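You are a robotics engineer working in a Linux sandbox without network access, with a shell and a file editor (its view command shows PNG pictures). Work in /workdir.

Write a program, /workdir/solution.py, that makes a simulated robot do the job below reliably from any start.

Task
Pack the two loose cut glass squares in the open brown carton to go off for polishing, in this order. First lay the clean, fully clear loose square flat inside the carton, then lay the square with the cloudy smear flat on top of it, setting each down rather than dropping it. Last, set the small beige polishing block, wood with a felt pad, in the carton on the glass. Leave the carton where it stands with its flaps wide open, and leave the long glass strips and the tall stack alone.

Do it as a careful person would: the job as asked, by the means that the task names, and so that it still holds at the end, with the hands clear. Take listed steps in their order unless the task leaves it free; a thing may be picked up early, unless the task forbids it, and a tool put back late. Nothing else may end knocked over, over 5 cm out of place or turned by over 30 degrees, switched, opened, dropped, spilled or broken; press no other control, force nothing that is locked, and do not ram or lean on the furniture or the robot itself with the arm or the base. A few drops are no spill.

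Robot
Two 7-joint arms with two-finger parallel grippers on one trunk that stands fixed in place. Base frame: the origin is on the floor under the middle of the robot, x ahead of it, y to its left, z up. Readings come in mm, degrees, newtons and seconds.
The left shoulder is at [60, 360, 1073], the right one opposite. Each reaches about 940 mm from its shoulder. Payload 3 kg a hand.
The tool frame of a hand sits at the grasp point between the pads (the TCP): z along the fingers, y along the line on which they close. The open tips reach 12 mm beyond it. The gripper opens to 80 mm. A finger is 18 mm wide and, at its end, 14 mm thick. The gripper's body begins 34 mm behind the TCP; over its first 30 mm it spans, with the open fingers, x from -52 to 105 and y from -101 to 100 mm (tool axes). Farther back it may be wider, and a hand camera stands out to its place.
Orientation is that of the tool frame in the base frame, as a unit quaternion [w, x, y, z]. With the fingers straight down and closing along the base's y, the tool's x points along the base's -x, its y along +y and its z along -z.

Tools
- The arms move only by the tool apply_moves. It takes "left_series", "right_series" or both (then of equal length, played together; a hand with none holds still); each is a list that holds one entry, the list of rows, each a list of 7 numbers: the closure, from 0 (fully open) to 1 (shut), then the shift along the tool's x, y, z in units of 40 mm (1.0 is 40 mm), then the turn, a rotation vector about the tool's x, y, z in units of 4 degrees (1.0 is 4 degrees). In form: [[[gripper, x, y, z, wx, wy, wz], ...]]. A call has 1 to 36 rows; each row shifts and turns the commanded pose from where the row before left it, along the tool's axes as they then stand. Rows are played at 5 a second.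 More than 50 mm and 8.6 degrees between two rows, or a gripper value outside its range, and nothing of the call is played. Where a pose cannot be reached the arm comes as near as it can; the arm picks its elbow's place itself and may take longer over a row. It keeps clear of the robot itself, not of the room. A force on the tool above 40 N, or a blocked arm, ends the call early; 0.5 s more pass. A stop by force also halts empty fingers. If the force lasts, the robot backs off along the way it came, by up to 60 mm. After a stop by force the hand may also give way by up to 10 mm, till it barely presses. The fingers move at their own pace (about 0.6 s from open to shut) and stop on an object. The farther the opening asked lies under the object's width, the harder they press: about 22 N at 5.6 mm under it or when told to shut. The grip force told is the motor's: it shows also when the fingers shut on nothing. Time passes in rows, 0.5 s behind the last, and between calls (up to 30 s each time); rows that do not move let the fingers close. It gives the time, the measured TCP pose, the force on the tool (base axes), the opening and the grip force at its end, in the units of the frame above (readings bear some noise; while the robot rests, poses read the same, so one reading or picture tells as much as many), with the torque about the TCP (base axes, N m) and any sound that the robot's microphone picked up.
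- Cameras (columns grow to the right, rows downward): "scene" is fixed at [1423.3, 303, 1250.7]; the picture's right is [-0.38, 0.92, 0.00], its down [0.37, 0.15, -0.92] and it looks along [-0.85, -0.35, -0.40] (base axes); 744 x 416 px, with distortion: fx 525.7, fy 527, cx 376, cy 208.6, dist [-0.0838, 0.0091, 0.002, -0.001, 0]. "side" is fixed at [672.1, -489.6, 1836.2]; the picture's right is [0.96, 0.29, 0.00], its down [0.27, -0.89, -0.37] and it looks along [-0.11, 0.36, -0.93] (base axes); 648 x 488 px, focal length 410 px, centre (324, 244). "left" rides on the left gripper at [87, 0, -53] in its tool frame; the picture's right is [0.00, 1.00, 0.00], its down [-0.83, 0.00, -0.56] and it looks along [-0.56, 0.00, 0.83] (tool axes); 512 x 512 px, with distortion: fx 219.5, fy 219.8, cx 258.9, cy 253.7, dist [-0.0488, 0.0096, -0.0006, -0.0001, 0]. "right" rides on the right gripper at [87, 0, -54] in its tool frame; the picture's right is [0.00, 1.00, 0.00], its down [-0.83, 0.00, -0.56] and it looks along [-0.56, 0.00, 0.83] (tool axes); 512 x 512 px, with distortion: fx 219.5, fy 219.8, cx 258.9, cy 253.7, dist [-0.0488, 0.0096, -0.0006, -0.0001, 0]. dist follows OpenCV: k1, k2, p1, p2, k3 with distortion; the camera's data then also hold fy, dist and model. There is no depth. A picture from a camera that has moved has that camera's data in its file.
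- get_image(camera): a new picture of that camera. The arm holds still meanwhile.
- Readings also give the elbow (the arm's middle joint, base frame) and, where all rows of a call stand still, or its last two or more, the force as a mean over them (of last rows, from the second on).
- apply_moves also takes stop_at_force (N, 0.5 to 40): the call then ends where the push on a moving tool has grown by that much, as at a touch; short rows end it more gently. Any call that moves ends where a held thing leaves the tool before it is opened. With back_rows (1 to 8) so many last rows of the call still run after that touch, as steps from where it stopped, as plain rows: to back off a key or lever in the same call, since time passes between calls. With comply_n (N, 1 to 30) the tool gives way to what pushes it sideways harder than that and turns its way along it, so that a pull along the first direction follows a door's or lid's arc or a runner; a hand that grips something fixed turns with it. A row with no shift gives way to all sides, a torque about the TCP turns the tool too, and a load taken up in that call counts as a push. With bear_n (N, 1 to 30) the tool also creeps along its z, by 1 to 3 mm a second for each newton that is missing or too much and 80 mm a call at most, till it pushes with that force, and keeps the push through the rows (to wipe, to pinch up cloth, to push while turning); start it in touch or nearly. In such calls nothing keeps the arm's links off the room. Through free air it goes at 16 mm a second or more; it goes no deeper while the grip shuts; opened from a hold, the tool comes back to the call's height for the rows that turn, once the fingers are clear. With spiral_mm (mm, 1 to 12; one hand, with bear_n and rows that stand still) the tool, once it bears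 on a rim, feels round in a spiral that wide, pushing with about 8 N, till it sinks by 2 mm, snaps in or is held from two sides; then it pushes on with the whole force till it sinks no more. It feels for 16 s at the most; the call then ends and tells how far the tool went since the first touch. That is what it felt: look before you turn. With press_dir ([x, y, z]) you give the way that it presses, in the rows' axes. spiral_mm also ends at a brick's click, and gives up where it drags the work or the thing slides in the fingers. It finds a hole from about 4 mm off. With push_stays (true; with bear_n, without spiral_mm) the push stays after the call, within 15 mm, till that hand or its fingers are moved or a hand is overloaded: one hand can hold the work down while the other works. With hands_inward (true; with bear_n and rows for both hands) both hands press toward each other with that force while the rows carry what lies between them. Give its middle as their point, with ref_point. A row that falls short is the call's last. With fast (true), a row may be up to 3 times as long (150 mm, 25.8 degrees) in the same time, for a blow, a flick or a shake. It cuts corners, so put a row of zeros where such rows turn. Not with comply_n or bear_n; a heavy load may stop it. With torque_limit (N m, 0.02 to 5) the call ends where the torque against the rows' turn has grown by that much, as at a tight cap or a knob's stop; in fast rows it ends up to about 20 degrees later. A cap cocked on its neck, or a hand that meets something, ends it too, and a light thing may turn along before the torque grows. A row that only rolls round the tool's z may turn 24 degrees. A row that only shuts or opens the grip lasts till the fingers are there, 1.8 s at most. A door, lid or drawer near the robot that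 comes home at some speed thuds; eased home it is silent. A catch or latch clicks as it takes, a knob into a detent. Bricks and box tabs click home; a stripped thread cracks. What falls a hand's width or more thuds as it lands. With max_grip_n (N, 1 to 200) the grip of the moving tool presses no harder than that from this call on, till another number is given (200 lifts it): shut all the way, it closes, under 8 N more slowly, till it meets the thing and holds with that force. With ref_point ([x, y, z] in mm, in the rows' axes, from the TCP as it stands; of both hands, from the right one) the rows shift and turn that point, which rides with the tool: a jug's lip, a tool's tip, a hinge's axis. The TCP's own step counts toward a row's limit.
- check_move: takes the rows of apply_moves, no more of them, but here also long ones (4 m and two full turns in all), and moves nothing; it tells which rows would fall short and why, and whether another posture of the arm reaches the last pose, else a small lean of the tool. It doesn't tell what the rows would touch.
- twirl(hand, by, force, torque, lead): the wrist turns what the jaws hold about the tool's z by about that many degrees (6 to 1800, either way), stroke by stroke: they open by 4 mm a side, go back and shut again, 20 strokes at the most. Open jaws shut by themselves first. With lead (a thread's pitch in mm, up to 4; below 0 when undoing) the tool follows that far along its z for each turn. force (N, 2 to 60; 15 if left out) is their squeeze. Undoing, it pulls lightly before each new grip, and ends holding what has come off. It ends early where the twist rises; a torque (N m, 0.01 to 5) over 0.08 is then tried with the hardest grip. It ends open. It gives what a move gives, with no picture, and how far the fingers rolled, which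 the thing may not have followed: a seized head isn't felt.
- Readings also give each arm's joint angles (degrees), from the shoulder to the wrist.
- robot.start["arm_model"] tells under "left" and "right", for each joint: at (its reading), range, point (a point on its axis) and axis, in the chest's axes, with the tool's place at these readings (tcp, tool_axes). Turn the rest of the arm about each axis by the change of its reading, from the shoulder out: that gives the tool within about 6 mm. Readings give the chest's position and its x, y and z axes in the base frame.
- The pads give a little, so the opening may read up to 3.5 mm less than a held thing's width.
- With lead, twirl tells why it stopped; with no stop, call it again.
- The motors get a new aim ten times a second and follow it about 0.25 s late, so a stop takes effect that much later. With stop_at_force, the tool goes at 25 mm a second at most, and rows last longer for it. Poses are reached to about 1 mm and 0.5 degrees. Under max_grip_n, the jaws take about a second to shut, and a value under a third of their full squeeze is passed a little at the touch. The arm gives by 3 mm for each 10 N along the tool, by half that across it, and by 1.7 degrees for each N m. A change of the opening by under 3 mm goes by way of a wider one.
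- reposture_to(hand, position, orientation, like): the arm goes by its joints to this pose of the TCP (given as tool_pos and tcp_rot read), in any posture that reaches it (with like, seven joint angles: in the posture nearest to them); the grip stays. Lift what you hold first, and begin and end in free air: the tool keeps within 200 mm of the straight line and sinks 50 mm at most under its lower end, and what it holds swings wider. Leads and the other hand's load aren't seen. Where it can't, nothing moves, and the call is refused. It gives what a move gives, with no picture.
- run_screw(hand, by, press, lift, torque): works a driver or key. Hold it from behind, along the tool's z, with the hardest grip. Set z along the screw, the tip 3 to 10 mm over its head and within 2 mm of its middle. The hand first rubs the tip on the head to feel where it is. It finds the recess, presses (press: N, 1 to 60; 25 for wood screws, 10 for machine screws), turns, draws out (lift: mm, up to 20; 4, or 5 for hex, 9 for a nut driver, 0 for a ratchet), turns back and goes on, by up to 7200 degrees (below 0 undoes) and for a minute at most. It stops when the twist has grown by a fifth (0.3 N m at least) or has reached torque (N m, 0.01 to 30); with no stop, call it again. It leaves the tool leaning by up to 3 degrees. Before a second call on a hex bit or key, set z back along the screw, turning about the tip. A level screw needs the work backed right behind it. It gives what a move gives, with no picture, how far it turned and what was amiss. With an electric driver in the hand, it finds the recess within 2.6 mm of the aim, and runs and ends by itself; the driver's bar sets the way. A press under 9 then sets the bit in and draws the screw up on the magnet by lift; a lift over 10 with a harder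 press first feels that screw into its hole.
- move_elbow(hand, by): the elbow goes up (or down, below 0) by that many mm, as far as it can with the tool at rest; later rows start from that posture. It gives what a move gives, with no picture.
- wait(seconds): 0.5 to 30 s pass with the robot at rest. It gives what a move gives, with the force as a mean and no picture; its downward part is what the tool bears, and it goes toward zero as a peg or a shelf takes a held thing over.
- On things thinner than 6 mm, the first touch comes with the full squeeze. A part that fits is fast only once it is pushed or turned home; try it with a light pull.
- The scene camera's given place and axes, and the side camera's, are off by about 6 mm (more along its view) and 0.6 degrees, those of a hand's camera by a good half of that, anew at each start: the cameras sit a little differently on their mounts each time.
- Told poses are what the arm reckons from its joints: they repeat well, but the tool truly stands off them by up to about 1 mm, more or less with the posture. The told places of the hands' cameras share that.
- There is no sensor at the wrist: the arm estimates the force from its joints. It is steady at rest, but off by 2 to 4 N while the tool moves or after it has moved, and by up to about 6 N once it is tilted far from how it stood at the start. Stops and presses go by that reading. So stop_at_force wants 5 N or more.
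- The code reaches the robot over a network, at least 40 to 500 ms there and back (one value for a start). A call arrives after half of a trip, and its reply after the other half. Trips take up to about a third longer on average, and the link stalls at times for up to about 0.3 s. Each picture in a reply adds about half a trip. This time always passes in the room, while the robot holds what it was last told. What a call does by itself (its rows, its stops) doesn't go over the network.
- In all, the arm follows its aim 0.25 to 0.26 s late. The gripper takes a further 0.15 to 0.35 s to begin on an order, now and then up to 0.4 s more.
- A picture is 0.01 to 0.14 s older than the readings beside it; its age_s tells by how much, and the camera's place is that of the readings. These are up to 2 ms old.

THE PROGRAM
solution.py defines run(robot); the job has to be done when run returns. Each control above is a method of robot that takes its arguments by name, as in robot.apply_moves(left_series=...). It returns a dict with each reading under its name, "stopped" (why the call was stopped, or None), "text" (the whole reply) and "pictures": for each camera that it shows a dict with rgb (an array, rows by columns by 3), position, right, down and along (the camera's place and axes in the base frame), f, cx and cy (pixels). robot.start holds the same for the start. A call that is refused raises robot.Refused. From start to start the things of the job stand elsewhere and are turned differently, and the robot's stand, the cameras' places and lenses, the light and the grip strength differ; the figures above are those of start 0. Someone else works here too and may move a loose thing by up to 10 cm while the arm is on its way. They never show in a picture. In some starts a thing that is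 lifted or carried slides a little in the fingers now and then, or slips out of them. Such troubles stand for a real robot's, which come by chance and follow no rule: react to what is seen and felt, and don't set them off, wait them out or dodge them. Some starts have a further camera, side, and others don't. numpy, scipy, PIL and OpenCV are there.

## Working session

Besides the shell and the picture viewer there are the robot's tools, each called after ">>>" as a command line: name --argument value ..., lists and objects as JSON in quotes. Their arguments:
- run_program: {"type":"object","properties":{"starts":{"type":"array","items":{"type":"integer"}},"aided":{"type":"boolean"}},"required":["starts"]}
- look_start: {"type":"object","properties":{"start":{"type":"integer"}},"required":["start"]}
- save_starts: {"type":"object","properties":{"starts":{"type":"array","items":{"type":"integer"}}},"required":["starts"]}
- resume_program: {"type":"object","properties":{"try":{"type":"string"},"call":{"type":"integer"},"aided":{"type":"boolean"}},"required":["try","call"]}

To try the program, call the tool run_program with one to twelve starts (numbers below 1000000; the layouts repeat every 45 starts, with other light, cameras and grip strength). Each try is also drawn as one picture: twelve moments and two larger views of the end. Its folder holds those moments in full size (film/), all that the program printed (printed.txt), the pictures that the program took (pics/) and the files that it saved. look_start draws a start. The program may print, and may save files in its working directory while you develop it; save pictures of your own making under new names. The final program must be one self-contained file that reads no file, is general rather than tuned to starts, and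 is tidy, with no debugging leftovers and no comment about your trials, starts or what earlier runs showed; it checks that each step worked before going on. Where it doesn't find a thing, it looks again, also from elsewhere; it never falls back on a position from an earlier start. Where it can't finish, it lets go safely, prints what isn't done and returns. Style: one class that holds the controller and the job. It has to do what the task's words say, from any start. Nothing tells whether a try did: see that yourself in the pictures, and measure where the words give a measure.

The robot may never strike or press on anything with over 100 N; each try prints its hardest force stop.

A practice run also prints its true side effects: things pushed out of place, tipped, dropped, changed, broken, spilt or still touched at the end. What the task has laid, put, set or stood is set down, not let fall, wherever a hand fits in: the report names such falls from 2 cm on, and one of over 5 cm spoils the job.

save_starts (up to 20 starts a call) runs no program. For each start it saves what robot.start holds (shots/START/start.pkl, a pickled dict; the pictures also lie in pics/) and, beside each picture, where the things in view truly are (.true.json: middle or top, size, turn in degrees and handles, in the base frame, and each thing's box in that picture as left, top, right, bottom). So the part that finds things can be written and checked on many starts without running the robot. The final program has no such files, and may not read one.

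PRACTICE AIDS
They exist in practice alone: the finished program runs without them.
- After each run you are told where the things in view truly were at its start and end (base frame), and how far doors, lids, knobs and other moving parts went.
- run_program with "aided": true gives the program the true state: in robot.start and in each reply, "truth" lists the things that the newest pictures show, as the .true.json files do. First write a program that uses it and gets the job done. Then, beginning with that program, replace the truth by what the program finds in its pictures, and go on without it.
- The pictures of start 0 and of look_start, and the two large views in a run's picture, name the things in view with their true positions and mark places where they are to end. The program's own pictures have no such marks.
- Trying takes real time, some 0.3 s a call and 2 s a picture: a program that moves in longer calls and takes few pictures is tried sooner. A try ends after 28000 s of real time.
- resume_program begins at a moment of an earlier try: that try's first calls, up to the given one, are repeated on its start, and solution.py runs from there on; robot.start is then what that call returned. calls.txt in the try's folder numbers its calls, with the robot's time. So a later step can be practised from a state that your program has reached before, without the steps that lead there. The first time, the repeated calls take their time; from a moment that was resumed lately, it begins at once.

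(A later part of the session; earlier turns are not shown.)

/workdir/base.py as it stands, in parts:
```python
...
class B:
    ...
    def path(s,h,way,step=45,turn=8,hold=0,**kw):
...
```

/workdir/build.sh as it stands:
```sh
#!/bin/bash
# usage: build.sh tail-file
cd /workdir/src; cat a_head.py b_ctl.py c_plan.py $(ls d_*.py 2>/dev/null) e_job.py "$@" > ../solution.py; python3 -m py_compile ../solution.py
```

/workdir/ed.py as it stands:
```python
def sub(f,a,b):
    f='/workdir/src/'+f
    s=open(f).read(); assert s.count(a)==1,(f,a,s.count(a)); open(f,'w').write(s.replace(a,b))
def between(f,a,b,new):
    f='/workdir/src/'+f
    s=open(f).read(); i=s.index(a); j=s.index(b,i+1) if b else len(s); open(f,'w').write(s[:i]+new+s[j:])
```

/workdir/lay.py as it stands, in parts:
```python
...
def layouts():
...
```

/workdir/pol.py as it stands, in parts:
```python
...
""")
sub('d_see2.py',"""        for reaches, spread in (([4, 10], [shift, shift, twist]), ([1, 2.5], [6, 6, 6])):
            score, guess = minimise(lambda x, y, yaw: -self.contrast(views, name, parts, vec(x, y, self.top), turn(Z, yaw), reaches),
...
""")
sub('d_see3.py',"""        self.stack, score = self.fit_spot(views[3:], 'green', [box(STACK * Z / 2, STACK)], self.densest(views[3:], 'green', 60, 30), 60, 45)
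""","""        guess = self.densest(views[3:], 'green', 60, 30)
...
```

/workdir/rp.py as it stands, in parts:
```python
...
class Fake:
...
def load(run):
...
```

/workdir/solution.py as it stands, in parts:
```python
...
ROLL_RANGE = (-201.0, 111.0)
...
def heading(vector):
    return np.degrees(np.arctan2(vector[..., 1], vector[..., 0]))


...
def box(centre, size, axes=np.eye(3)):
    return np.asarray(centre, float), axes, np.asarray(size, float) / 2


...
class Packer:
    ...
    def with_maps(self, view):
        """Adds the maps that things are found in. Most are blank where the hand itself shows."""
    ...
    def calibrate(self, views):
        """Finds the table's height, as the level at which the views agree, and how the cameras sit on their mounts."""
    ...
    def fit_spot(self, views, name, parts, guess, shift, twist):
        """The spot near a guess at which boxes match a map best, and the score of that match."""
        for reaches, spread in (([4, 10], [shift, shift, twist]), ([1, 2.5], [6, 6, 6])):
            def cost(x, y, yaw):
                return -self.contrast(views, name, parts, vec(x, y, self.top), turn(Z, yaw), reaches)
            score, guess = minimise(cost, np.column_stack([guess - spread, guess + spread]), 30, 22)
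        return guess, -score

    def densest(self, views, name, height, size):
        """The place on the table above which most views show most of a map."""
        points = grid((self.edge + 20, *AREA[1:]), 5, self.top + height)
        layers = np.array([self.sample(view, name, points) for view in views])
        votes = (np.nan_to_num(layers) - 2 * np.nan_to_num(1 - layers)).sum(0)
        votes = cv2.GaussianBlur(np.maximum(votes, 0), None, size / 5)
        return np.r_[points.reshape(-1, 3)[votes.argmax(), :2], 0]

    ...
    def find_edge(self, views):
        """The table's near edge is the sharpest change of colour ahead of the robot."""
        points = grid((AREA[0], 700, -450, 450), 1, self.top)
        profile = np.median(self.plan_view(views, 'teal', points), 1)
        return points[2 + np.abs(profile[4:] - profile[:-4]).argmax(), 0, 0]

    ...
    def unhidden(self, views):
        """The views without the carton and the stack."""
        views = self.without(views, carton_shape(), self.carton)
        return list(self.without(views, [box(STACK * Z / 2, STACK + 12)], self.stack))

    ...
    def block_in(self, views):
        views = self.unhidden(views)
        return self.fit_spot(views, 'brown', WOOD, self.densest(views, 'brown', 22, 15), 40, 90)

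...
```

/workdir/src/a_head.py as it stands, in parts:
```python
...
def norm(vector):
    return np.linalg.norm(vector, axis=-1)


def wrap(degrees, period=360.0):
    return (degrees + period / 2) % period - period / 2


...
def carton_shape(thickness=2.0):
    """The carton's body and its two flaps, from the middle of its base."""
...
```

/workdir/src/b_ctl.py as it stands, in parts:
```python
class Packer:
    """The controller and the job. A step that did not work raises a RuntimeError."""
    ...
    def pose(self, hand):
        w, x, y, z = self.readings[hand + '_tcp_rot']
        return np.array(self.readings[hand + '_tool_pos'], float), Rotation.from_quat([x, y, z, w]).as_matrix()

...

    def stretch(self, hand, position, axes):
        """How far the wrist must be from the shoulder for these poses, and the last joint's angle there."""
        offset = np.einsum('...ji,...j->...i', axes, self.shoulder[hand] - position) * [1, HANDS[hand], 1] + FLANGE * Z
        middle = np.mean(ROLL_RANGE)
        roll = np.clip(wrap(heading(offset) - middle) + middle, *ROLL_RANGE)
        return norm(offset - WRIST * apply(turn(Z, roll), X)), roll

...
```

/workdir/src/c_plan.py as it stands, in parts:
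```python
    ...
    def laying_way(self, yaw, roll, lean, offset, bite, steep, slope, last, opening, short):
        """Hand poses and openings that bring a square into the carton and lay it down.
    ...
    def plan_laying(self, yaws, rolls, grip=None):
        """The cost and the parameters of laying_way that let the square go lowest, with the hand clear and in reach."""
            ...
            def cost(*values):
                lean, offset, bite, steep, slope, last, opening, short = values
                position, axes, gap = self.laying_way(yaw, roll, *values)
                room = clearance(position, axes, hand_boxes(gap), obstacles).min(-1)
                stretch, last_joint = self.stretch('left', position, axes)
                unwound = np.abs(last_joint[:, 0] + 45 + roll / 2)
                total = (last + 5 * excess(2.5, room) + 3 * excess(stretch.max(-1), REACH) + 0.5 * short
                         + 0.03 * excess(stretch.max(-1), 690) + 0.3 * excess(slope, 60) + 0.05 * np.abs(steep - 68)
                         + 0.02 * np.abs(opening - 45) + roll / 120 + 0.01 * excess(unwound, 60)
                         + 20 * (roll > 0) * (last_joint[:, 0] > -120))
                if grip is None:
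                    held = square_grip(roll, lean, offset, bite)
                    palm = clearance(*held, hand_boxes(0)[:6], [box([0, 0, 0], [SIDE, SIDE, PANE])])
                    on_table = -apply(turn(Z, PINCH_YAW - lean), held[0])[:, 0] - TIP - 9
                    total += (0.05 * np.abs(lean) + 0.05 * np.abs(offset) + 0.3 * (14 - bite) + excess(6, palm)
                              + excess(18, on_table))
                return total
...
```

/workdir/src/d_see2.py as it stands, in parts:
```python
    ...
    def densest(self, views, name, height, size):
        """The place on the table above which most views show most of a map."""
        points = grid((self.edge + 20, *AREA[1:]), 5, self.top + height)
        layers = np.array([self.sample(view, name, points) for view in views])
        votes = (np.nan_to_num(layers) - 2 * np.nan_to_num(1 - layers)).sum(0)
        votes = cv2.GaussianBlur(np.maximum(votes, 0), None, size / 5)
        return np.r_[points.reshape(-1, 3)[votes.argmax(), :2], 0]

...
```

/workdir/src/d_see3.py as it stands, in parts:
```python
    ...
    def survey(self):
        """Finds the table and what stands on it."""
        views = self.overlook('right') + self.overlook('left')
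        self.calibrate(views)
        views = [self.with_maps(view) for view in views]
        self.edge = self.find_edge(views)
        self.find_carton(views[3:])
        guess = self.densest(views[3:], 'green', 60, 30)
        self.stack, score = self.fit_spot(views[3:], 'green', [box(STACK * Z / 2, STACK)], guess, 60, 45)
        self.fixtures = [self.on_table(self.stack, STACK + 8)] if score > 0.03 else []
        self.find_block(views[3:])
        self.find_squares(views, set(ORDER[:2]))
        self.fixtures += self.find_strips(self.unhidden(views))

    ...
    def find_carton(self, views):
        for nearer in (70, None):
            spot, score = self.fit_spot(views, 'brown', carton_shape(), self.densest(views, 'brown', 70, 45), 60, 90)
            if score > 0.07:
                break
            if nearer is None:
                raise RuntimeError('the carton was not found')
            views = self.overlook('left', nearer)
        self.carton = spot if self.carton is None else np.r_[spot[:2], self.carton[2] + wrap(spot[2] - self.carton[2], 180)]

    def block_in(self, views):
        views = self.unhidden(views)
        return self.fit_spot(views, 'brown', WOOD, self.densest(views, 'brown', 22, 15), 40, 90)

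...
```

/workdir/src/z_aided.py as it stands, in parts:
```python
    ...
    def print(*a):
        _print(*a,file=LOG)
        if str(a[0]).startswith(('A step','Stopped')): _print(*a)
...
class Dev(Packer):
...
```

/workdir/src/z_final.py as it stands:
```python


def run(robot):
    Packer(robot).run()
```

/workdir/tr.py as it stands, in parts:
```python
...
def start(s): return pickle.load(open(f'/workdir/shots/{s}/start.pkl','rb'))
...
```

```bash
cd /workdir && cat > gs.py <<'EOF'
"""Caches calibrated survey views of recorded runs, with the truth of their layouts."""
import glob,json,pickle,sys,os,numpy as np
import solution as S
from rp import load
def truth(n):
    T={}
    for f in glob.glob(f'shots/{n%45}/pics/*.true.json'):
        for t in json.load(open(f))['things']:
            T.setdefault(t['name'],np.r_[(t.get('centre') or t.get('top'))[:2],t.get('yaw',0)])
    return T
def prepared(run):
    P,raw=load(run); c=f'/tmp/cal_{run}.pkl'
    if os.path.exists(c): P.mount,P.top,P.balance=pickle.load(open(c,'rb'))
    else:
        P.calibrate([P.with_maps(v) for v in raw[:6]]); pickle.dump((P.mount,P.top,P.balance),open(c,'wb'))
    views=[P.with_maps(v) for v in raw[:6]]
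    P.edge=P.find_edge(views)
    return P,views,truth(int(run.split('start')[1]))
RUNS=sorted(r.split('/')[-1] for p in ('027','030','032','033','034') for r in glob.glob(f'runs/{p}_*'))
if __name__=='__main__':
    out=[]
    for run in RUNS[int(sys.argv[1])::2]:
        P,views,T=prepared(run); c=T['small carton']
        e=[np.abs(P.densest(views[3:],'brown',h,s)-c)[:2].max() for h,s in ((70,45),(70,70),(80,70),(80,90))]
        P.carton=c
        st=[v for k,v in T.items() if 'stack' in k]
        g=P.densest(views[3:],'green',60,30); P.stack,ss=P.fit_spot(views[3:],'green',[S.box(S.STACK*S.Z/2,S.STACK)],g,60,45)
        b=T['felt polishing block']; vs=P.unhidden(views[3:]); gb=P.densest(vs,'brown',22,15); sb,sc=P.block_in(views[3:])
        print(run,'carton',np.round(e),'stack guess',np.abs(g-P.stack)[:2].max().round(),'err',np.abs(P.stack-st[0])[:2].max().round() if st else None,'%.2f'%ss,'block guess',np.abs(gb-b)[:2].max(),'err',np.abs(sb-b)[:2].max().round(),'%.2f'%sc,flush=True)
EOF
(OMP_NUM_THREADS=1 python3 gs.py 0 > /tmp/g0.txt 2>&1 & OMP_NUM_THREADS=1 python3 gs.py 1 > /tmp/g1.txt 2>&1; wait); sort /tmp/g0.txt /tmp/g1.txt | sed 's/_start/ /; s/\.0 / /g; s/\. / /g'
```

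```text
027 60 carton [ 3  2  4 14.] stack guess 19 err None 0.17 block guess 30 err 1 0.29
027 61 carton [10  5  7  5.] stack guess 23 err None 0.16 block guess 13 err 1 0.31
027 62 carton [6 1 6 6.] stack guess 24 err None 0.11 block guess 7 err 1 0.32
027 63 carton [2 7 7 7.] stack guess 40 err None 0.11 block guess 19 err 1 0.22
027 64 carton [8 2 6 6.] stack guess 33 err None 0.12 block guess 13 err 0 0.26
027 65 carton [2 5 3 3.] stack guess 25 err None 0.11 block guess 13 err 1 0.21
027 67 carton [ 13  23  28 103.] stack guess 23 err None 0.16 block guess 6 err 1 0.30
027 68 carton [18 12 17 12.] stack guess 23 err None 0.10 block guess 5 err 2 0.23
027 69 carton [22  7 12  7.] stack guess 25 err None 0.16 block guess 7 err 2 0.23
027 70 carton [ 2 12  7 27.] stack guess 44 err None 0.12 block guess 22 err 1 0.20
027 71 carton [ 3 18  8 18.] stack guess 25 err None 0.13 block guess 6 err 0 0.27
027 72 carton [3 3 7 7.] stack guess 23 err None 0.15 block guess 11 err 2 0.25
030 50 carton [ 10 100 100 100.] stack guess 29 err None 0.13 block guess 7 err 1 0.27
030 53 carton [4 1 4 4.] stack guess 33 err None 0.10 block guess 15 err 2 0.21
030 55 carton [ 3 17 17 47.] stack guess 28 err None 0.12 block guess 7 err 1 0.32
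030 64 carton [8 3 6 6.] stack guess 42 err None 0.12 block guess 13 err 0 0.27
030 70 carton [ 2 12 12 27.] stack guess 49 err None 0.12 block guess 22 err 0 0.20
030 73 carton [ 7  7 12  7.] stack guess 5 err None 0.19 block guess 14 err 0 0.19
030 74 carton [4 2 4 4.] stack guess 30 err None 0.14 block guess 13 err 1 0.28
030 75 carton [32  9 14  4.] stack guess 31 err None 0.15 block guess 5 err 2 0.27
030 76 carton [14  9  9 28.] stack guess 28 err None 0.12 block guess 16 err 2 0.15
030 77 carton [ 6 11 11 11.] stack guess 17 err None 0.18 block guess 30 err 1 0.07
030 78 carton [11 26 21 31.] stack guess 19 err None 0.14 block guess 2 err 1 0.33
030 79 carton [4 6 4 4.] stack guess 24 err None 0.12 block guess 13 err 2 0.21
032 101 carton [4 9 4 4.] stack guess 9 err None 0.20 block guess 16 err 1 0.28
032 102 carton [2 2 7 7.] stack guess 38 err None 0.12 block guess 8 err 1 0.30
032 103 carton [3 2 3 3.] stack guess 27 err None 0.16 block guess 20 err 1 0.32
032 90 carton [7 8 3 3.] stack guess 14 err None 0.13 block guess 7 err 2 0.31
032 91 carton [11  6 11  6.] stack guess 10 err None 0.09 block guess 10 err 2 0.29
032 92 carton [ 1 11 11 31.] stack guess 21 err None 0.18 block guess 7 err 1 0.25
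032 93 carton [10  8 13 13.] stack guess 36 err None 0.17 block guess 13 err 4 0.21
032 94 carton [1 6 6 6.] stack guess 28 err None 0.10 block guess 18 err 2 0.27
032 95 carton [ 15 100 100 100.] stack guess 27 err None 0.15 block guess 7 err 1 0.28
032 96 carton [6 4 1 1.] stack guess 41 err None 0.12 block guess 9 err 1 0.34
032 97 carton [ 3 13 13 33.] stack guess 22 err None 0.10 block guess 6 err 1 0.20
032 99 carton [11  6 11 11.] stack guess 34 err None 0.10 block guess 22 err 0 0.24
033 100 carton [ 2 17 17 47.] stack guess 38 err None 0.13 block guess 7 err 1 0.32
033 104 carton [ 7  9 12  9.] stack guess 12 err None 0.19 block guess 12 err 2 0.28
033 105 carton [ 5  2  5 20.] stack guess 34 err None 0.10 block guess 25 err 1 0.27
033 106 carton [5 5 6 6.] stack guess 33 err None 0.14 block guess 13 err 1 0.30
033 107 carton [4 6 6 6.] stack guess 35 err None 0.12 block guess 7 err 2 0.31
033 108 carton [3 8 8 8.] stack guess 7 err None 0.16 block guess 19 err 0 0.23
033 109 carton [5 2 5 5.] stack guess 30 err None 0.15 block guess 18 err 2 0.29
033 110 carton [6 4 3 3.] stack guess 18 err None 0.14 block guess 2 err 2 0.20
033 111 carton [4 9 9 9.] stack guess 26 err None 0.10 block guess 9 err 3 0.32
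033 112 carton [  3  18  18 103.] stack guess 2 err None 0.13 block guess 6 err 2 0.28
033 113 carton [23 11 16 16.] stack guess 58 err None 0.12 block guess 5 err 2 0.24
033 98 carton [1 1 4 4.] stack guess 36 err None 0.13 block guess 14 err 1 0.23
034 35 carton [3 3 3 3.] stack guess 21 err None 0.15 block guess 6 err 2 0.31
034 36 carton [ 9 14 14 14.] stack guess 39 err None 0.11 block guess 13 err 3 0.28
034 37 carton [8 8 8 8.] stack guess 14 err None 0.17 block guess 20 err 1 0.28
034 38 carton [13  6 13 11.] stack guess 15 err None 0.11 block guess 22 err 3 0.17
034 39 carton [35  5 10  1.] stack guess 16 err None 0.14 block guess 10 err 1 0.32
034 40 carton [13 17 17 67.] stack guess 33 err None 0.13 block guess 5 err 2 0.27
034 41 carton [91 91 91 91.] stack guess 10 err None 0.15 block guess 15 err 1 0.21
034 42 carton [16  4  8  8.] stack guess 28 err None 0.13 block guess 2 err 1 0.34
034 43 carton [19 24 19 19.] stack guess 22 err None 0.17 block guess 5 err 0 0.32
034 44 carton [19 14 13 14.] stack guess 17 err None 0.19 block guess 12 err 1 0.30
```

```bash
cd /workdir && python3 - <<'EOF'
from ed import sub
sub('d_see2.py',"votes = cv2.GaussianBlur(np.maximum(votes, 0), None, size / 5)","votes = ndimage.gaussian_filter(np.maximum(votes, 0), size / 5, mode='constant')")
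sub('d_see3.py',"""        for nearer in (70, None):
            spot, score = self.fit_spot(views, 'brown', carton_shape(), self.densest(views, 'brown', 70, 45), 60, 90)
            if score > 0.07:
""","""        for nearer in (70, None):
            guess = self.densest(views, 'brown', 70, 65)
            spot, score = max((self.fit_spot(views, 'brown', carton_shape(), guess, shift, 90) for shift in (50, 120)),
                              key=lambda entry: entry[1])
            if score > 0.07:
""")
sub('d_see3.py',"guess, 60, 45)","guess, 75, 45)")
sub('d_see3.py',"self.densest(views, 'brown', 22, 15), 40, 90)","self.densest(views, 'brown', 22, 15), 45, 90)")
EOF
./build.sh z_final.py && cat > gs2.py <<'EOF'
from gs import *
import time
for run in RUNS[int(sys.argv[1])::2]:
    P,views,T=prepared(run); c=T['small carton']; b=T['felt polishing block']
    g=P.densest(views[3:],'brown',70,65)
    fits=[P.fit_spot(views[3:],'brown',S.carton_shape(),g,s,90) for s in (50,120)]
    P.find_carton(views[3:])
    gs=P.densest(views[3:],'green',60,30); P.stack,ss=P.fit_spot(views[3:],'green',[S.box(S.STACK*S.Z/2,S.STACK)],gs,75,45)
    old,so=P.fit_spot(views[3:],'green',[S.box(S.STACK*S.Z/2,S.STACK)],P.stack,25,45)
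    sb,sc=P.block_in(views[3:])
    print(run,np.abs(g-c)[:2].max(),S.norm((P.carton-c)[:2]),abs(S.wrap(P.carton[2]-c[2],180)),fits[0][1],fits[1][1],S.norm((old-P.stack)[:2]),ss,S.norm((sb-b)[:2]),abs(S.wrap(sb[2]-b[2],180)),sc,flush=True)
EOF
(OMP_NUM_THREADS=1 python3 gs2.py 0 > /tmp/g0.txt 2>&1 & OMP_NUM_THREADS=1 python3 gs2.py 1 > /tmp/g1.txt 2>&1; wait); python3 - <<'EOF'
import numpy as np
L=[l.split() for f in ('/tmp/g0.txt','/tmp/g1.txt') for l in open(f)]
A=np.array([l[1:] for l in L],float); print(len(A))
for i,n in enumerate('c_guess c_err c_yaw score50 score120 stack_refit stack_score b_err b_yaw b_score'.split()):
    o=np.argsort(A[:,i]); print('%-12s min %.3f (%s) med %.3f max %.3f (%s)'%(n,A[o[0],i],L[o[0]][0],np.median(A[:,i]),A[o[-1],i],L[o[-1]][0]))
EOF
```

```text
58
c_guess      min 1.000 (027_start62) med 5.500 max 24.000 (034_start43)
c_err        min 0.116 (027_start67) med 1.242 max 3.824 (033_start111)
c_yaw        min 0.002 (030_start53) med 0.253 max 0.989 (032_start101)
score50      min 0.097 (034_start38) med 0.201 max 0.287 (033_start98)
score120     min 0.097 (034_start38) med 0.201 max 0.287 (033_start98)
stack_refit  min 0.009 (027_start70) med 0.099 max 1.984 (033_start111)
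stack_score  min 0.089 (032_start91) med 0.132 max 0.198 (032_start101)
b_err        min 0.193 (032_start99) med 1.487 max 3.775 (032_start93)
b_yaw        min 0.051 (030_start50) med 0.560 max 2.022 (027_start69)
b_score      min 0.066 (030_start77) med 0.273 max 0.341 (034_start42)
```

```bash
cd /workdir && sed -n '30,125p' runs/034_start38/calls.txt | awk '{printf "%s:%s:%s ", $1,$2,substr($4,1,3)}'; echo; ls runs/034_start38/pics | grep png | tr '\n' ' '; python3 - <<'EOF'
import glob,cv2,numpy as np
fs=sorted(glob.glob('/workdir/runs/034_start38/pics/*left.png'))[4:]
ims=[cv2.putText(cv2.resize(cv2.imread(f),(300,300)),f.split('/')[-1][:3],(5,20),0,0.7,(0,255,255),2) for f in fs]
while len(ims)%5: ims.append(np.zeros_like(ims[0]))
cv2.imwrite('/workdir/v/a.png',np.vstack([np.hstack(ims[i:i+5]) for i in range(0,len(ims),5)]))
EOF
```

```text
30:63.9:app 31:64.1:get 32:67.8:app 33:69.3:app 34:71.6:app 35:71.8:get 36:75.7:app 37:79.7:rep 38:81.7:app 39:84.4:app 40:86.2:app 41:87.6:app 42:89.3:app 43:89.4:get 44:96.1:app 45:96.2:get 46:97.8:app 47:101.2:app 48:101.4:get 49:103.9:app 50:106.4:app 51:108.1:app 52:111.9:app 53:114.0:app 54:115.2:app 55:117.3:app 56:118.7:app 57:122.5:app 58:122.6:get 59:129.3:app 60:132.1:app 61:132.3:get 62:135.7:app 63:137.0:app 64:139.7:app 65:139.8:get 66:143.6:app 67:145.0:app 68:148.2:app 69:148.3:get 70:151.2:app 71:152.5:app 72:155.0:app 73:155.1:get 74:158.9:app 75:160.3:app 76:162.7:app 77:162.9:get 78:166.1:app 79:171.8:rep 80:174.0:app 81:176.7:app 82:178.6:app 83:179.8:app 84:181.5:app 85:181.6:get 86:189.3:app 87:189.5:get 88:191.1:app 89:194.6:app 90:194.7:get 91:197.1:app 92:199.4:app 93:201.2:app 94:205.1:app 95:206.3:app 96:208.4:app 97:209.9:app 98:213.7:app 99:213.8:get 100:222.8:app 101:222.9:get 102:236.9:app 103:238.3:app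 104:238.5:get 105:240.6:app 106:242.4:app 107:247.5:app 108:251.3:app 109:253.2:app 110:255.0:app 111:257.5:app 112:258.9:app 113:262.3:app 114:262.5:get 115:268.2:app 116:269.7:app 
000_left.png 000_right.png 000_scene.png 000_side.png 002_right.png 005_right.png 007_right.png 010_left.png 012_left.png 015_left.png 018_right.png 020_left.png 025_right.png 030_right.png 035_right.png 040_right.png 045_right.png 056_left.png 059_left.png 063_left.png 076_left.png 080_right.png 085_right.png 090_right.png 095_right.png 099_right.png 109_left.png 112_left.png 115_left.png 126_left.png 129_left.png 133_left.png 144_left.png 
```

View /workdir/v/a.png

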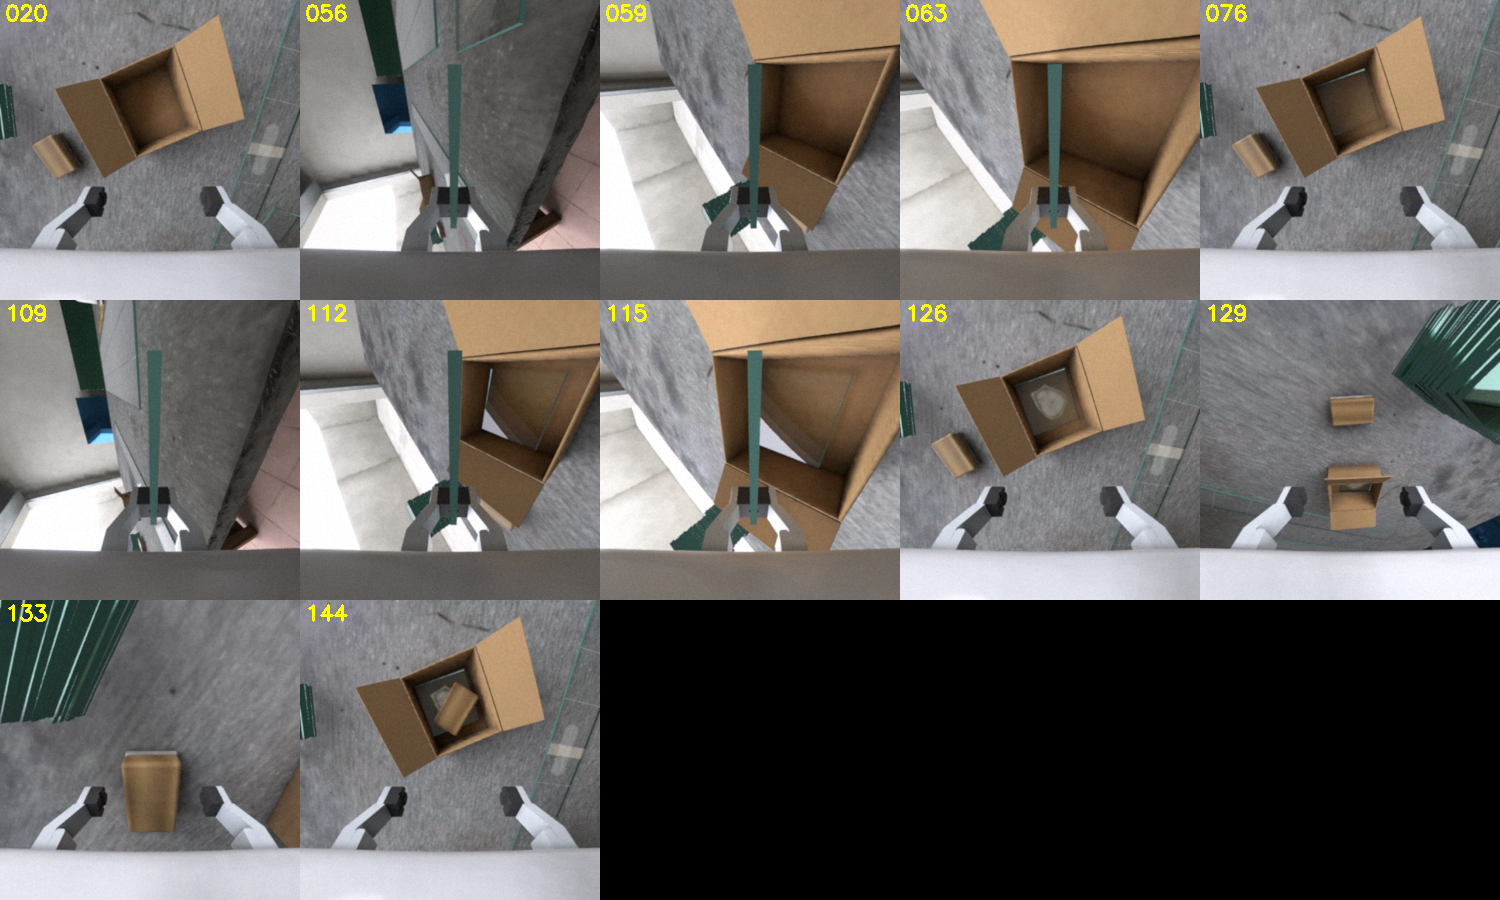

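```bash
cd /workdir && python3 - <<'EOF'
from ed import sub
sub('d_see3.py',"            if score > 0.07:\n","            if score > 0.05:\n")
EOF
cat src/z_aided.py; cat res.sh
```

```text
import sys, pickle, time, traceback
if __name__!='solution':
    LOG=open('log.txt','w',buffering=1); _print=print
    def print(*a):
        _print(*a,file=LOG)
        if str(a[0]).startswith(('A step','Stopped')): _print(*a)
np.set_printoptions(precision=1, suppress=True, linewidth=220)
NAMES={'block':'felt polishing block','clear square':'single glass square','smeared square':'smeared glass square','carton':'small carton_top'}
def caller(skip=('follow','move','shift','swing','look','call','look_at','attempt')):
    return [f.name for f in traceback.extract_stack()[:-1] if f.name not in skip and not f.name.startswith('<')][-1]
class Dev(Packer):
    def __init__(s,robot):
        s.truth={}; s.note(robot.start); super().__init__(robot); s.cur='clear square'; s.n=0; s.calls=0
    def note(s,r):
        for x in r.get('truth',[]): s.truth[x['name']+('_top' if 'top' in x else '')]=x
    def call(s,control,**a):
        r=super().call(control,**a); s.note(r); s.calls+=1
        if r.get('stopped') and ('stop_at_force' not in a or 'left the' in r['stopped']): print('   STOP',caller(),r['stopped'][:90])
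        for l in r['text'].split('\n'):
            if 'sound' in l or 'heard' in l or 'out of reach' in l: print('   ',caller(),l)
        return r
    def follow(s,hand,way,**k):
        way=list(way); g=[w[0] for w in way if w[0] is not None]
        try: touched=super().follow(hand,way,**k)
        finally:
            c=caller()
            if g and not s.readings['stopped'] and c!='slide' and norm(g[-1]-s.pose(hand)[0])>3: print('   SHORT',c,hand,g[-1],s.pose(hand)[0],s.readings[hand+'_joint angles'])
        if hand=='left' and c in ('pack_square','stand_square','lower_square','pack_block','carry_square','pick_block','set_block','put_back','withdraw'): s.mark(c[:5]+(' T' if touched else ''))
        if c=='slide' and (touched or k.get('spin')==2): print('   touch' if touched else '   drag','z %.1f'%s.pose(hand)[0][2],s.readings[hand+'_contact_force'])
        return touched
    def spot(s,n):
        t=s.truth.get(NAMES[n]); return np.full(3,np.nan) if t is None else np.array([*t.get('centre',t.get('top'))[:2],t['yaw']])
    def err(s,n,spot):
        d=spot-s.spot(n); d[2]=wrap(d[2],90); return d
    def look(s,hand):
        v=super().look(hand); s.n+=1
        d={k:x for k,x in v.items() if k not in('whole','band','green','grey','teal','yellow','brown','rgb')}
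        d['png']=cv2.imencode('.png',v['rgb'])[1]
        d['state']={k:getattr(s,k) for k in ('mount','balance','top','edge','carton','block','stack','squares','fixtures','packed','end','cur')}; d['truth']=s.truth; d['plan']=getattr(s,'plan',None); d['call']=s.calls
        pickle.dump(d,open('%02d_%s.pkl'%(s.n,caller()),'wb')); return v
    def survey(s):
        super().survey()
        print('survey top %.1f edge %.0f'%(s.top,s.edge),'carton',s.err('carton',s.carton),'block',s.err('block',s.block),[s.err(n,p) for n,p in s.squares.items()],len(s.fixtures))
    def plan_laying(s,yaws,rolls,grip=None):
        c,p=super().plan_laying(yaws,rolls,grip); s.plan=dict(p); print('plan %.1f'%c,np.array(list(p.values()))); return c,p
    def plan_setting(s,spot=None,grip=None):
        c,p=super().plan_setting(spot,grip); print('setting %.1f'%c,spot,p); return c,p
    def find_square(s,n):
        p=s.squares.get(n); super().find_square(n); print('square',n,s.squares[n],'err',s.err(n,s.squares[n]),'expected',p,'#',s.n)
    def fit_spot(s,views,name,parts,guess,*a):
        spot,score=super().fit_spot(views,name,parts,guess,*a)
        if name=='brown': n='carton' if len(parts)==3 else 'block'; print('   fit',n,caller(('fit_spot',)),'%.2f'%score,s.err(n,spot),'#',s.n)
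        return spot,score
    def fit_square(s,*a,**k):
        spot,sides=super().fit_square(*a,**k)
        if caller(('fit_square',)) in('is_there',): print('   there',(sides*100),s.err(s.cur,spot),'#',s.n)
        return spot,sides
    def shows_packed(s,v,n):
        r=super().shows_packed(v,n); print('PACKED',n,r,s.truth and [s.truth[NAMES[n]][k] for k in ('tilt','foot_top_z')]); return r
    def plan_touch(s,way):
        p,A=super().plan_touch(way); print('touch plan',way[0],way[-1],'yaw %.0f pitch %.0f'%(heading(A[-1][:,1])-90,np.degrees(np.arccos(-A[-1][2,2]))),'st %.0f'%s.stretch('right',p,A)[0].max()); return p,A
    def pack_square(s,n): s.cur=n; return super().pack_square(n)
    def pack_block(s,n): s.cur='block'; return super().pack_block(n)
    def true_grip(s,plan):
        g=s.truth[NAMES[s.cur]]; p,R=s.pose('left'); c=(np.array(g['centre'])-p)@R
        def yaw(l):
            A=R@square_grip(plan['roll'],l,0,0)[1].T
            return min(abs(wrap(heading(A[:,0])-g['yaw'],90)),abs(wrap(heading(A[:,1])-g['yaw'],90)))
        lean=min(plan['lean']+np.arange(-20,20,0.1),key=lambda l:yaw(l)+0.01*abs(l-plan['lean']))
        H=square_grip(plan['roll'],lean,0,0)[1]; q=-H@c
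        bite=(q[0]+SIDE/2)/H[0,2]
        return np.array([lean,q[1]-bite*H[1,2],bite])
    def measure_grip(s,view,plan):
        g=super().measure_grip(view,plan); o,A=square_grip(plan['roll'],*g); p,R=s.pose('left')
        print('grip',np.array(g),'centre err',(-o@A-(np.array(s.truth[NAMES[s.cur]]['centre'])-p)@R)[[0,2]] if s.truth else '','#',s.n); return g
    def mark(s,tag):
        if not s.truth: return print(tag,'t %.0f'%s.readings['t'],'op',s.readings['left_opening'])
        g=s.truth[NAMES[s.cur]]; p,R=s.pose('left')
        print(tag.ljust(7),'t %.0f'%s.readings['t'],'inhand',(np.array(g['centre'])-p)@R,'yaw',g['yaw'],'tilt',g['tilt'],g['foot_top_z'],'carton',-s.err('carton',s.carton),'op',s.readings['left_opening'],'st %.0f'%s.stretch('left',p,R)[0])
def run(robot):
    d=Dev(robot); d.run(); print('end t',d.readings['t'],'calls',d.calls)
#!/bin/bash
# usage: res.sh RUN PICNUM  [python statement(s) to run with d]; prints the call number
f=$(ls /workdir/runs/$1/$(printf %02d $2)_*.pkl)
python3 - "$f" "${3:-}" <<'P'
import sys,pickle
f,code=sys.argv[1:3]; d=pickle.load(open(f,'rb')); print('call',d['call'],f,d['state']['packed'],d['state']['cur'])
s=open('/workdir/src/z_aided.py').read(); s=s[:s.index('def run(robot):')]
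code=code or "d.finish()"
s+=f'''
def run(robot):
    old=pickle.load(open({f!r},'rb'))
    robot.start.setdefault('chest position',[0.1,0,1073.2])
    d=Dev(robot); d.truth={{**old['truth'],**d.truth}}
    for k,x in old['state'].items(): setattr(d,k,x)
    d.opening={{h:robot.start[h+'_opening'] for h in HANDS}}
    {code}
    print('end t',d.readings['t'],'calls',d.calls)
'''
open('/workdir/src/z_res.py','w').write(s)
P
/workdir/build.sh z_res.py
```

```bash
cd /workdir && cat src/z_aided.py > src/z_low.py && cat >> src/z_low.py <<'EOF'
def lower_square(s,plan):
    position, axes, gap = s.laying_way(**plan)
    print('LOWER planned stretch',*s.stretch('left',position,axes))
    print('  joints before',s.readings['left_joint angles'],s.readings['left_elbow'])
    try: Packer.lower_square(s,plan)
    finally:
        p,R=s.pose('left')
        print('  joints after',s.readings['left_joint angles'],s.readings['left_elbow'],'pos',p,position[-1],'angle',np.degrees(Rotation.from_matrix(R.T@axes[-1]).as_rotvec()))
        print('  ',s.readings['text'][:400].replace('\n',' | '))
Dev.lower_square=lower_square
EOF
./build.sh z_low.py; python3 -c "
import pickle;d=pickle.load(open('shots/38/start.pkl','rb'));print([j['range'] for j in d['arm_model']['left']['joints']] if 'joints' in d['arm_model']['left'] else d['arm_model']['left'])"
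```

```text
{'at': [-0.96, -21.1, 4.98, 129.61, 1.95, 71.37, 3.09], 'range': [[-164.0, 164.0], [-99.0, 99.0], [-164.0, 164.0], [6.0, 174.0], [-164.0, 164.0], [-33.0, 179.0], [-209.0, 119.0]], 'point': [[60.0, 360.0, 0.0], [60.0, 360.0, 0.0], [-53.7, 358.1, 294.8], [23.1, 352.2, 324.4], [412.6, 328.5, 280.2], [412.6, 328.5, 280.2], [500.6, 323.6, 173.3]], 'axis': [[0.0, 0.0, -1.0], [-0.0167, 0.9999, 0.0], [0.3599, 0.006, -0.933], [0.0643, 0.9974, 0.0313], [-0.9465, 0.0511, 0.3187], [0.0535, 0.9986, -0.001], [-0.0007, 0.001, 1.0]], 'slides': [False, False, False, False, False, False, False], 'tcp': [500.6, 323.5, 73.3], 'tool_axes': [[-1.0, -0.0003, -0.0007], [-0.0003, 1.0, -0.001], [0.0007, -0.001, -1.0]]}
```

>>> run_program --starts '[38,41]' --aided true

```text
start 38: the program ran to its end; ended at 267 s after 114 calls; force stops 0; side effects: none; picture: runs/037_start38/film.png
truly, at the start (base frame, mm): single glass square middle [691.0, -90.0, 802.0], turned -12.0 degrees; small carton top [973.0, 361.0, 804.0], turned 32.0 degrees; smeared glass square middle [600.0, -270.0, 802.0], turned 2.0 degrees; felt polishing block middle [837.0, 557.0, 815.0], turned 36.0 degrees; second square of the single glass strip middle [661.0, 51.0, 802.0], turned -91.0 degrees; first square of the single glass strip middle [553.0, 53.0, 802.0], turned -91.0 degrees; third square of the single glass strip middle [770.0, 49.0, 802.0], turned -91.0 degrees; first square of the left glass strip middle [806.0, -288.0, 802.0], turned -90.0 degrees
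truly, at the end (base frame, mm): single glass square middle [984.0, 373.0, 806.0], turned 31.0 degrees; small carton top [973.0, 361.0, 804.0], turned 31.0 degrees; smeared glass square middle [983.0, 366.0, 811.0], turned 33.0 degrees; felt polishing block middle [963.0, 366.0, 829.0], turned 15.0 degrees; first square of the single glass strip middle [553.0, 53.0, 802.0], turned -91.0 degrees; second square of the single glass strip middle [661.0, 51.0, 802.0], turned -91.0 degrees; first square of the right glass strip middle [807.0, -508.0, 802.0], turned -90.0 degrees; third square of the single glass strip middle [770.0, 49.0, 802.0], turned -91.0 degrees; first square of the middle glass strip middle [806.0, -398.0, 802.0], turned -90.0 degrees
truly, parts that move: carton front flap turns from 0 (shut) to 150 (open) degrees: 150 at the start, 150 to 150 on the way, 150 at the end; carton back flap turns from 0 (shut) to 150 (open) degrees: 150 at the start, 150 to 150 on the way, 150 at the end
A step failed: the left hand fell short of [930. 373. 863.].

start 41: the program ran to its end; ended at 315 s after 119 calls; force stops 0; side effects: none; picture: runs/037_start41/film.png
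truly, at the start (base frame, mm): single glass square middle [725.0, -116.0, 802.0], turned -20.0 degrees; small carton top [611.0, 380.0, 804.0], turned 66.0 degrees; smeared glass square middle [606.0, -393.0, 802.0], turned -76.0 degrees; felt polishing block middle [825.0, 460.0, 815.0], turned 99.0 degrees; carton back flap middle [523.0, 420.0, 886.0], turned to 150.0 degrees (shut 0.0, open 150.0); carton front flap middle [699.0, 340.0, 886.0], turned to 150.0 degrees (shut 0.0, open 150.0); small carton middle [611.0, 380.0, 835.0], turned 66.0 degrees; first square of the single glass strip middle [552.0, 53.0, 802.0], turned -91.0 degrees; second square of the single glass strip middle [661.0, 51.0, 802.0], turned -91.0 degrees; third square of the single glass strip middle [770.0, 49.0, 802.0], turned -91.0 degrees; first square of the left glass strip middle [806.0, -288.0, 802.0], turned -90.0 degrees
truly, at the end (base frame, mm): single glass square middle [619.0, 396.0, 806.0], turned 66.0 degrees; small carton top [612.0, 382.0, 804.0], turned 66.0 degrees; smeared glass square middle [620.0, 395.0, 811.0], turned -24.0 degrees; felt polishing block middle [620.0, 385.0, 829.0], turned 155.0 degrees; carton back flap middle [524.0, 422.0, 886.0], turned to 150.0 degrees (shut 0.0, open 150.0); carton front flap middle [700.0, 342.0, 886.0], turned to 150.0 degrees (shut 0.0, open 150.0); first square of the single glass strip middle [552.0, 53.0, 802.0], turned -91.0 degrees; small carton middle [612.0, 382.0, 835.0], turned 66.0 degrees; second square of the single glass strip middle [661.0, 51.0, 802.0], turned -91.0 degrees; first square of the right glass strip middle [807.0, -508.0, 802.0], turned -90.0 degrees; third square of the single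 glass strip middle [770.0, 49.0, 802.0], turned -91.0 degrees; first square of the middle glass strip middle [806.0, -398.0, 802.0], turned -90.0 degrees
truly, parts that move: carton back flap turns from 0 (shut) to 150 (open) degrees: 150 at the start, 150 to 150 on the way, 150 at the end; carton front flap turns from 0 (shut) to 150 (open) degrees: 150 at the start, 150 to 150 on the way, 150 at the end
```

```bash
cd /workdir && grep -v -E "^(touch plan|   there|   touch|   drag|square )" runs/037_start38/log.txt | cut -c1-330 | head -60
```

```text
   fit carton find_carton 0.10 [-1.9 -2.3  0.5] # 6
   fit carton find_carton 0.10 [-1.8 -2.3  0.5] # 6
   fit block block_in 0.18 [ 0.6 -1.8  0.4] # 6
survey top 801.5 edge 500 carton [-1.9 -2.3  0.5] block [ 0.6 -1.8  0.4] [array([ 1.5, -0.2,  0.2]), array([ 0.6, -0.9,  0.4])] 6
   fit carton carton_in 0.32 [-1.  -1.5 -0.3] # 8
plan 38.7 [ 31.7 180.   -2.8  38.    5.   53.2  61.7  27.   14.    5.5]
pack_   t 87 inhand [35.7  1.  49.7] yaw -6.0 tilt 0 [822.0, 828.0] carton [1.  1.5 0.3] op 4.8 st 457
pack_   t 88 inhand [35.4 -0.1 50.1] yaw -6.0 tilt 22 [828.0, 874.0] carton [1.  1.5 0.3] op 4.8 st 448
grip [-2.1 43.2  9.2] centre err [ 5.8 -3.2] # 14
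plan 45.3 [ 31.7 180.   -2.1  43.2   9.2  54.5  63.9  24.7  14.5  10. ]
   SHORT pack_square left [917.7 370.4 975.8] [917.3 372.1 972.2] [2.6, 49.4, -4.7, 72.0, -51.7, 22.6, -196.2]
pack_   t 95 inhand [33.9  0.4 50.1] yaw 31.0 tilt 42 [902.0, 979.0] carton [1.  1.5 0.3] op 4.8 st 662
   fit carton carton_in 0.15 [-0.1 -1.7 -0.4] # 15
grip [-2.6 37.3  6.6] centre err [ 0.1 -0.2] # 15
plan 35.3 [ 31.7 180.   -2.6  37.3   6.6  53.1  60.8  27.4  14.    8. ]
stand   t 97 inhand [34.5  0.4 49.8] yaw 32.0 tilt 41 [885.0, 961.0] carton [1.  1.5 0.3] op 4.8 st 661
stand   t 100 inhand [33.5 -0.7 50.8] yaw 32.0 tilt 53 [835.0, 926.0] carton [1.  1.5 0.3] op 4.8 st 702
grip [-2.1 37.3  6.7] centre err [ 1.8 -2.5] # 16
stand   t 102 inhand [33.7  0.2 51. ] yaw 33.0 tilt 53 [809.0, 900.0] carton [1.  1.5 0.3] op 4.8 st 708
   SHORT stand_square left [952.7 391.1 887.8] [949.  391.8 890.9] [-21.0, 80.2, 56.0, 43.1, -89.9, 51.0, -208.2]
stand   t 104 inhand [33.1  0.1 50.5] yaw 33.0 tilt 53 [807.0, 897.0] carton [1.  1.5 0.3] op 4.8 st 711
LOWER planned stretch [661.8 703.7 714.1 714.3 712.3 710.7 711.2 711.8 712.6 710.6 708.5 706.3] [-201.  111.  111.  111.  111.  111.  111.  111.  111.  111.  111.  111.]
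  joints before [-21.0, 80.2, 56.0, 43.1, -89.9, 51.0, -208.2] [382.9, 410.9, 1080.9]
lower   t 106 inhand [32.4  2.6 53.2] yaw 32.0 tilt 51 [804.0, 891.0] carton [1.  1.5 0.3] op 13.9 st 712
   SHORT lower_square left [929.8 377.7 867. ] [928.3 381.  871.9] [-25.2, 79.7, 59.9, 50.6, -90.4, 54.7, -206.7]
lower   t 110 inhand [ 32.6 -19.5  59.5] yaw 28.0 tilt 30 [804.0, 862.0] carton [ 1.   1.5 -0.7] op 13.9 st 701
lower   t 112 inhand [32.6  0.7 88.8] yaw 30.0 tilt 0 [804.0, 809.0] carton [ 1.   1.5 -0.7] op 13.8 st 697
  joints after [-26.3, 78.1, 59.9, 53.2, -90.2, 55.1, -205.7] [375.8, 437.1, 1098.0] pos [924.9 378.8 880.4] [929.  377.2 867. ] angle [-2.9  0.2  0.7]
   t: 111.7 | left_tool_pos: [924.9, 378.8, 880.4] | left_tcp_rot: [-0.233, 0.84, -0.466, 0.15] | left_contact_force: [-2.3, -0.4, -1.0] | left_ft_torque: [0.11, -0.31, 0.04] | left_opening: 13.8 | left_gripper_force: 0.2 | left_joint angles: [-26.3, 78.1, 59.9, 53.2, -90.2, 55.1, -205.7] | left_elbow: [375.8, 437.1, 1098.0] | r
withd   t 113 inhand [ 33.1   0.4 119.4] yaw 30.0 tilt 0 [804.0, 809.0] carton [ 1.   1.5 -0.7] op 13.8 st 681
withd   t 115 inhand [ 30.1  41.9 205.2] yaw 30.0 tilt 0 [804.0, 809.0] carton [ 1.   1.5 -0.7] op 13.8 st 675
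   fit carton carton_in 0.33 [-0.2 -1.9  0.3] # 17
PACKED clear square True [0, [804.0, 809.0]]
plan 36.2 [ 31.3 180.   -4.2  33.6   5.7  51.8  60.1  26.2  17.6   3.9]
pack_   t 163 inhand [29.4  0.  48.6] yaw 2.0 tilt 0 [823.0, 829.0] carton [ 0.2  1.9 -0.3] op 4.8 st 594
pack_   t 164 inhand [29.2  0.1 49.7] yaw 2.0 tilt 22 [829.0, 875.0] carton [ 0.2  1.9 -0.3] op 4.8 st 580
grip [-4.3 33.6  7.6] centre err [ 0.3 -0.4] # 21
plan 32.6 [ 31.3 180.   -4.3  33.6   7.6  52.4  61.3  25.7  18.    5.9]
   SHORT pack_square left [921.5 366.7 978.6] [919.  368.4 979.1] [0.8, 49.0, -2.3, 71.9, -57.8, 21.7, -192.1]
pack_   t 172 inhand [28.7  0.1 49.6] yaw 32.0 tilt 40 [912.0, 986.0] carton [ 0.2  1.9 -0.3] op 4.8 st 659
   fit carton carton_in 0.13 [-0.8  1.   0.1] # 22
grip [-5.7 33.9 11.7] centre err [-0.4 -3.6] # 22
plan 47.8 [ 31.3 180.   -5.7  33.9  11.7  51.4  64.   22.4  14.1  10. ]
stand   t 174 inhand [29.4 -0.1 49.2] yaw 30.0 tilt 40 [887.0, 962.0] carton [ 0.2  1.9 -0.3] op 4.8 st 660
stand   t 177 inhand [28.7  0.3 49.4] yaw 29.0 tilt 51 [837.0, 927.0] carton [ 0.2  1.9 -0.3] op 4.8 st 697
grip [-3.4 33.6  8.5] centre err [ 1.7 -1.5] # 23
stand   t 180 inhand [28.9 -0.3 49.5] yaw 33.0 tilt 52 [814.0, 905.0] carton [ 0.2  1.9 -0.3] op 4.8 st 704
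stand   t 182 inhand [28.1 -0.3 49.6] yaw 33.0 tilt 52 [809.0, 898.0] carton [ 0.2  1.9 -0.3] op 4.8 st 710
LOWER planned stretch [658.7 699.1 709.8 710.  708.4 707.7 709.9 712.6 715.6 713.9 712.1 710.3] [-201.  111.  111.  111.  111.  111.  111.  111.  111.  111.  111.  111.]
  joints before [-20.7, 79.7, 53.7, 43.5, -88.4, 47.8, -208.5] [383.1, 411.1, 1082.1]
lower   t 184 inhand [28.1  0.4 51. ] yaw 31.0 tilt 47 [809.0, 892.0] carton [ 0.2  1.9 -0.3] op 13.9 st 711
    lower_square left hand out of reach, approached as far as the arm can: row 5 (row 5: joint 7 at its end (1 is at the shoulder); short by 4.0 mm and 2.0 degrees)
   SHORT lower_square left [930.1 373.  863.2] [943.6 383.6 889.8] [-22.3, 78.3, 54.4, 46.9, -86.5, 49.6, -208.7]
  joints after [-22.3, 78.3, 54.4, 46.9, -86.5, 49.6, -208.7] [381.0, 419.1, 1090.3] pos [943.6 383.6 889.8] [929.2 372.5 863.2] angle [-9.9 -0.1 -0.4]
   t: 185.8 | left_tool_pos: [943.6, 383.6, 889.8] | left_tcp_rot: [-0.254, 0.825, -0.472, 0.176] | left_contact_force: [-1.1, 0.1, -1.0] | left_ft_torque: [0.17, -0.25, -0.08] | left_opening: 13.9 | left_gripper_force: 0.8 | left_joint angles: [-22.3, 78.3, 54.4, 46.9, -86.5, 49.6, -208.7] | left_elbow: [381.0, 419.1, 1090.3] |
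A step failed: the left hand fell short of [930. 373. 863.].
withd   t 187 inhand [ 29.8  26.5 109.5] yaw 33.0 tilt 0 [809.0, 814.0] carton [ 0.2  1.9 -0.3] op 13.8 st 689
withd   t 189 inhand [ 24.8  71.8 195.6] yaw 33.0 tilt 0 [809.0, 814.0] carton [ 0.2  1.9 -0.3] op 13.8 st 679
   fit carton carton_in 0.32 [-0.3 -1.7  0.3] # 24
PACKED smeared square True [0, [809.0, 814.0]]
```

```bash
cd /workdir && python3 - <<'EOF'
from ed import sub
sub('b_ctl.py','''    def stretch(self, hand, position, axes):
        """How far the wrist must be from the shoulder for these poses, and the last joint's angle there."""
''','''    def stretch(self, hand, position, axes, near=np.mean(ROLL_RANGE)):
        """How far the wrist must be from the shoulder for these poses, and the last joint's angle, coming from near."""
''')
sub('b_ctl.py','''        middle = np.mean(ROLL_RANGE)
        roll = np.clip(wrap(heading(offset) - middle) + middle, *ROLL_RANGE)
''','''        roll = np.clip(wrap(heading(offset) - near) + near, *ROLL_RANGE)
''')
sub('c_plan.py','''                stretch, last_joint = self.stretch('left', position, axes)
                unwound = np.abs(last_joint[:, 0] + 45 + roll / 2)
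''','''                last_joint = self.stretch('left', position[:, 0], axes[:, 0])[1]
                stretch, _ = self.stretch('left', position, axes, last_joint[:, None])
                unwound = np.abs(last_joint + 45 + roll / 2)
''')
sub('c_plan.py',"20 * (roll > 0) * (last_joint[:, 0] > -120))","20 * (roll > 0) * (last_joint > -120))")
EOF
./build.sh z_final.py && cat > t6.py <<'EOF'
import sys,pickle,numpy as np,importlib
from gs import truth
from rp import Fake
import solution as N, sol_v034 as O
np.set_printoptions(precision=0,suppress=True,linewidth=200)
for n in range(int(sys.argv[1]),45,2):
    T=truth(n); st=pickle.load(open(f'shots/{n}/start.pkl','rb')); out=[]
    for S in (O,N):
        P=S.Packer(Fake(st)); P.top=800.; P.edge=round(T['first square of the single glass strip'][0]-52,-1); P.carton=T['small carton']; P.block=T['felt polishing block']
        c,p=P.plan_laying([P.carton[2],P.carton[2]+180],(0,180)); pos,ax,_=P.laying_way(**p)
        Q=N.Packer(Fake(st)); j=Q.stretch('left',pos[0],ax[0])[1]; s,jj=Q.stretch('left',pos,ax,j)
        out.append((c,p['yaw']-P.carton[2],p['roll'],p['last'],p['bite'],s.max(),j,jj[-1]))
    if abs(out[0][0]-out[1][0])>0.3 or out[1][0]>33: print(n,'d %.0f'%np.hypot(*(P.carton[:2]-[60,360])),'old',np.array(out[0]),'new',np.array(out[1]),flush=True)
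EOF
(OMP_NUM_THREADS=1 python3 t6.py 0 > /tmp/g0.txt 2>&1 & OMP_NUM_THREADS=1 python3 t6.py 1 > /tmp/g1.txt 2>&1; wait); echo "cost end roll last bite stretch j0 jend"; sort -n /tmp/g0.txt /tmp/g1.txt
```

```text
cost end roll last bite stretch j0 jend
14 d 908 old [  36.    0.    0.   28.    5.  714. -112. -107.] new [  36.    0.    0.   28.    5.  714. -112. -107.]
26 d 893 old [  37.  180.  180.   31.   13.  714. -186. -186.] new [  37.  180.  180.   31.   13.  714. -186. -186.]
30 d 924 old [  53.    0.  180.   31.    5.  714. -201. -201.] new [  53.    0.  180.   31.    5.  714. -201. -201.]
33 d 904 old [  40.    0.    0.   32.    5.  714. -166. -164.] new [  40.    0.    0.   32.    5.  714. -166. -164.]
38 d 913 old [  39.    0.  180.   27.    5.  724. -201. -201.] new [  42.    0.  180.   29.    5.  714. -201. -201.]
39 d 899 old [  41.    0.  180.   35.   14.  714. -178. -175.] new [  41.    0.  180.   35.   14.  714. -178. -175.]
```

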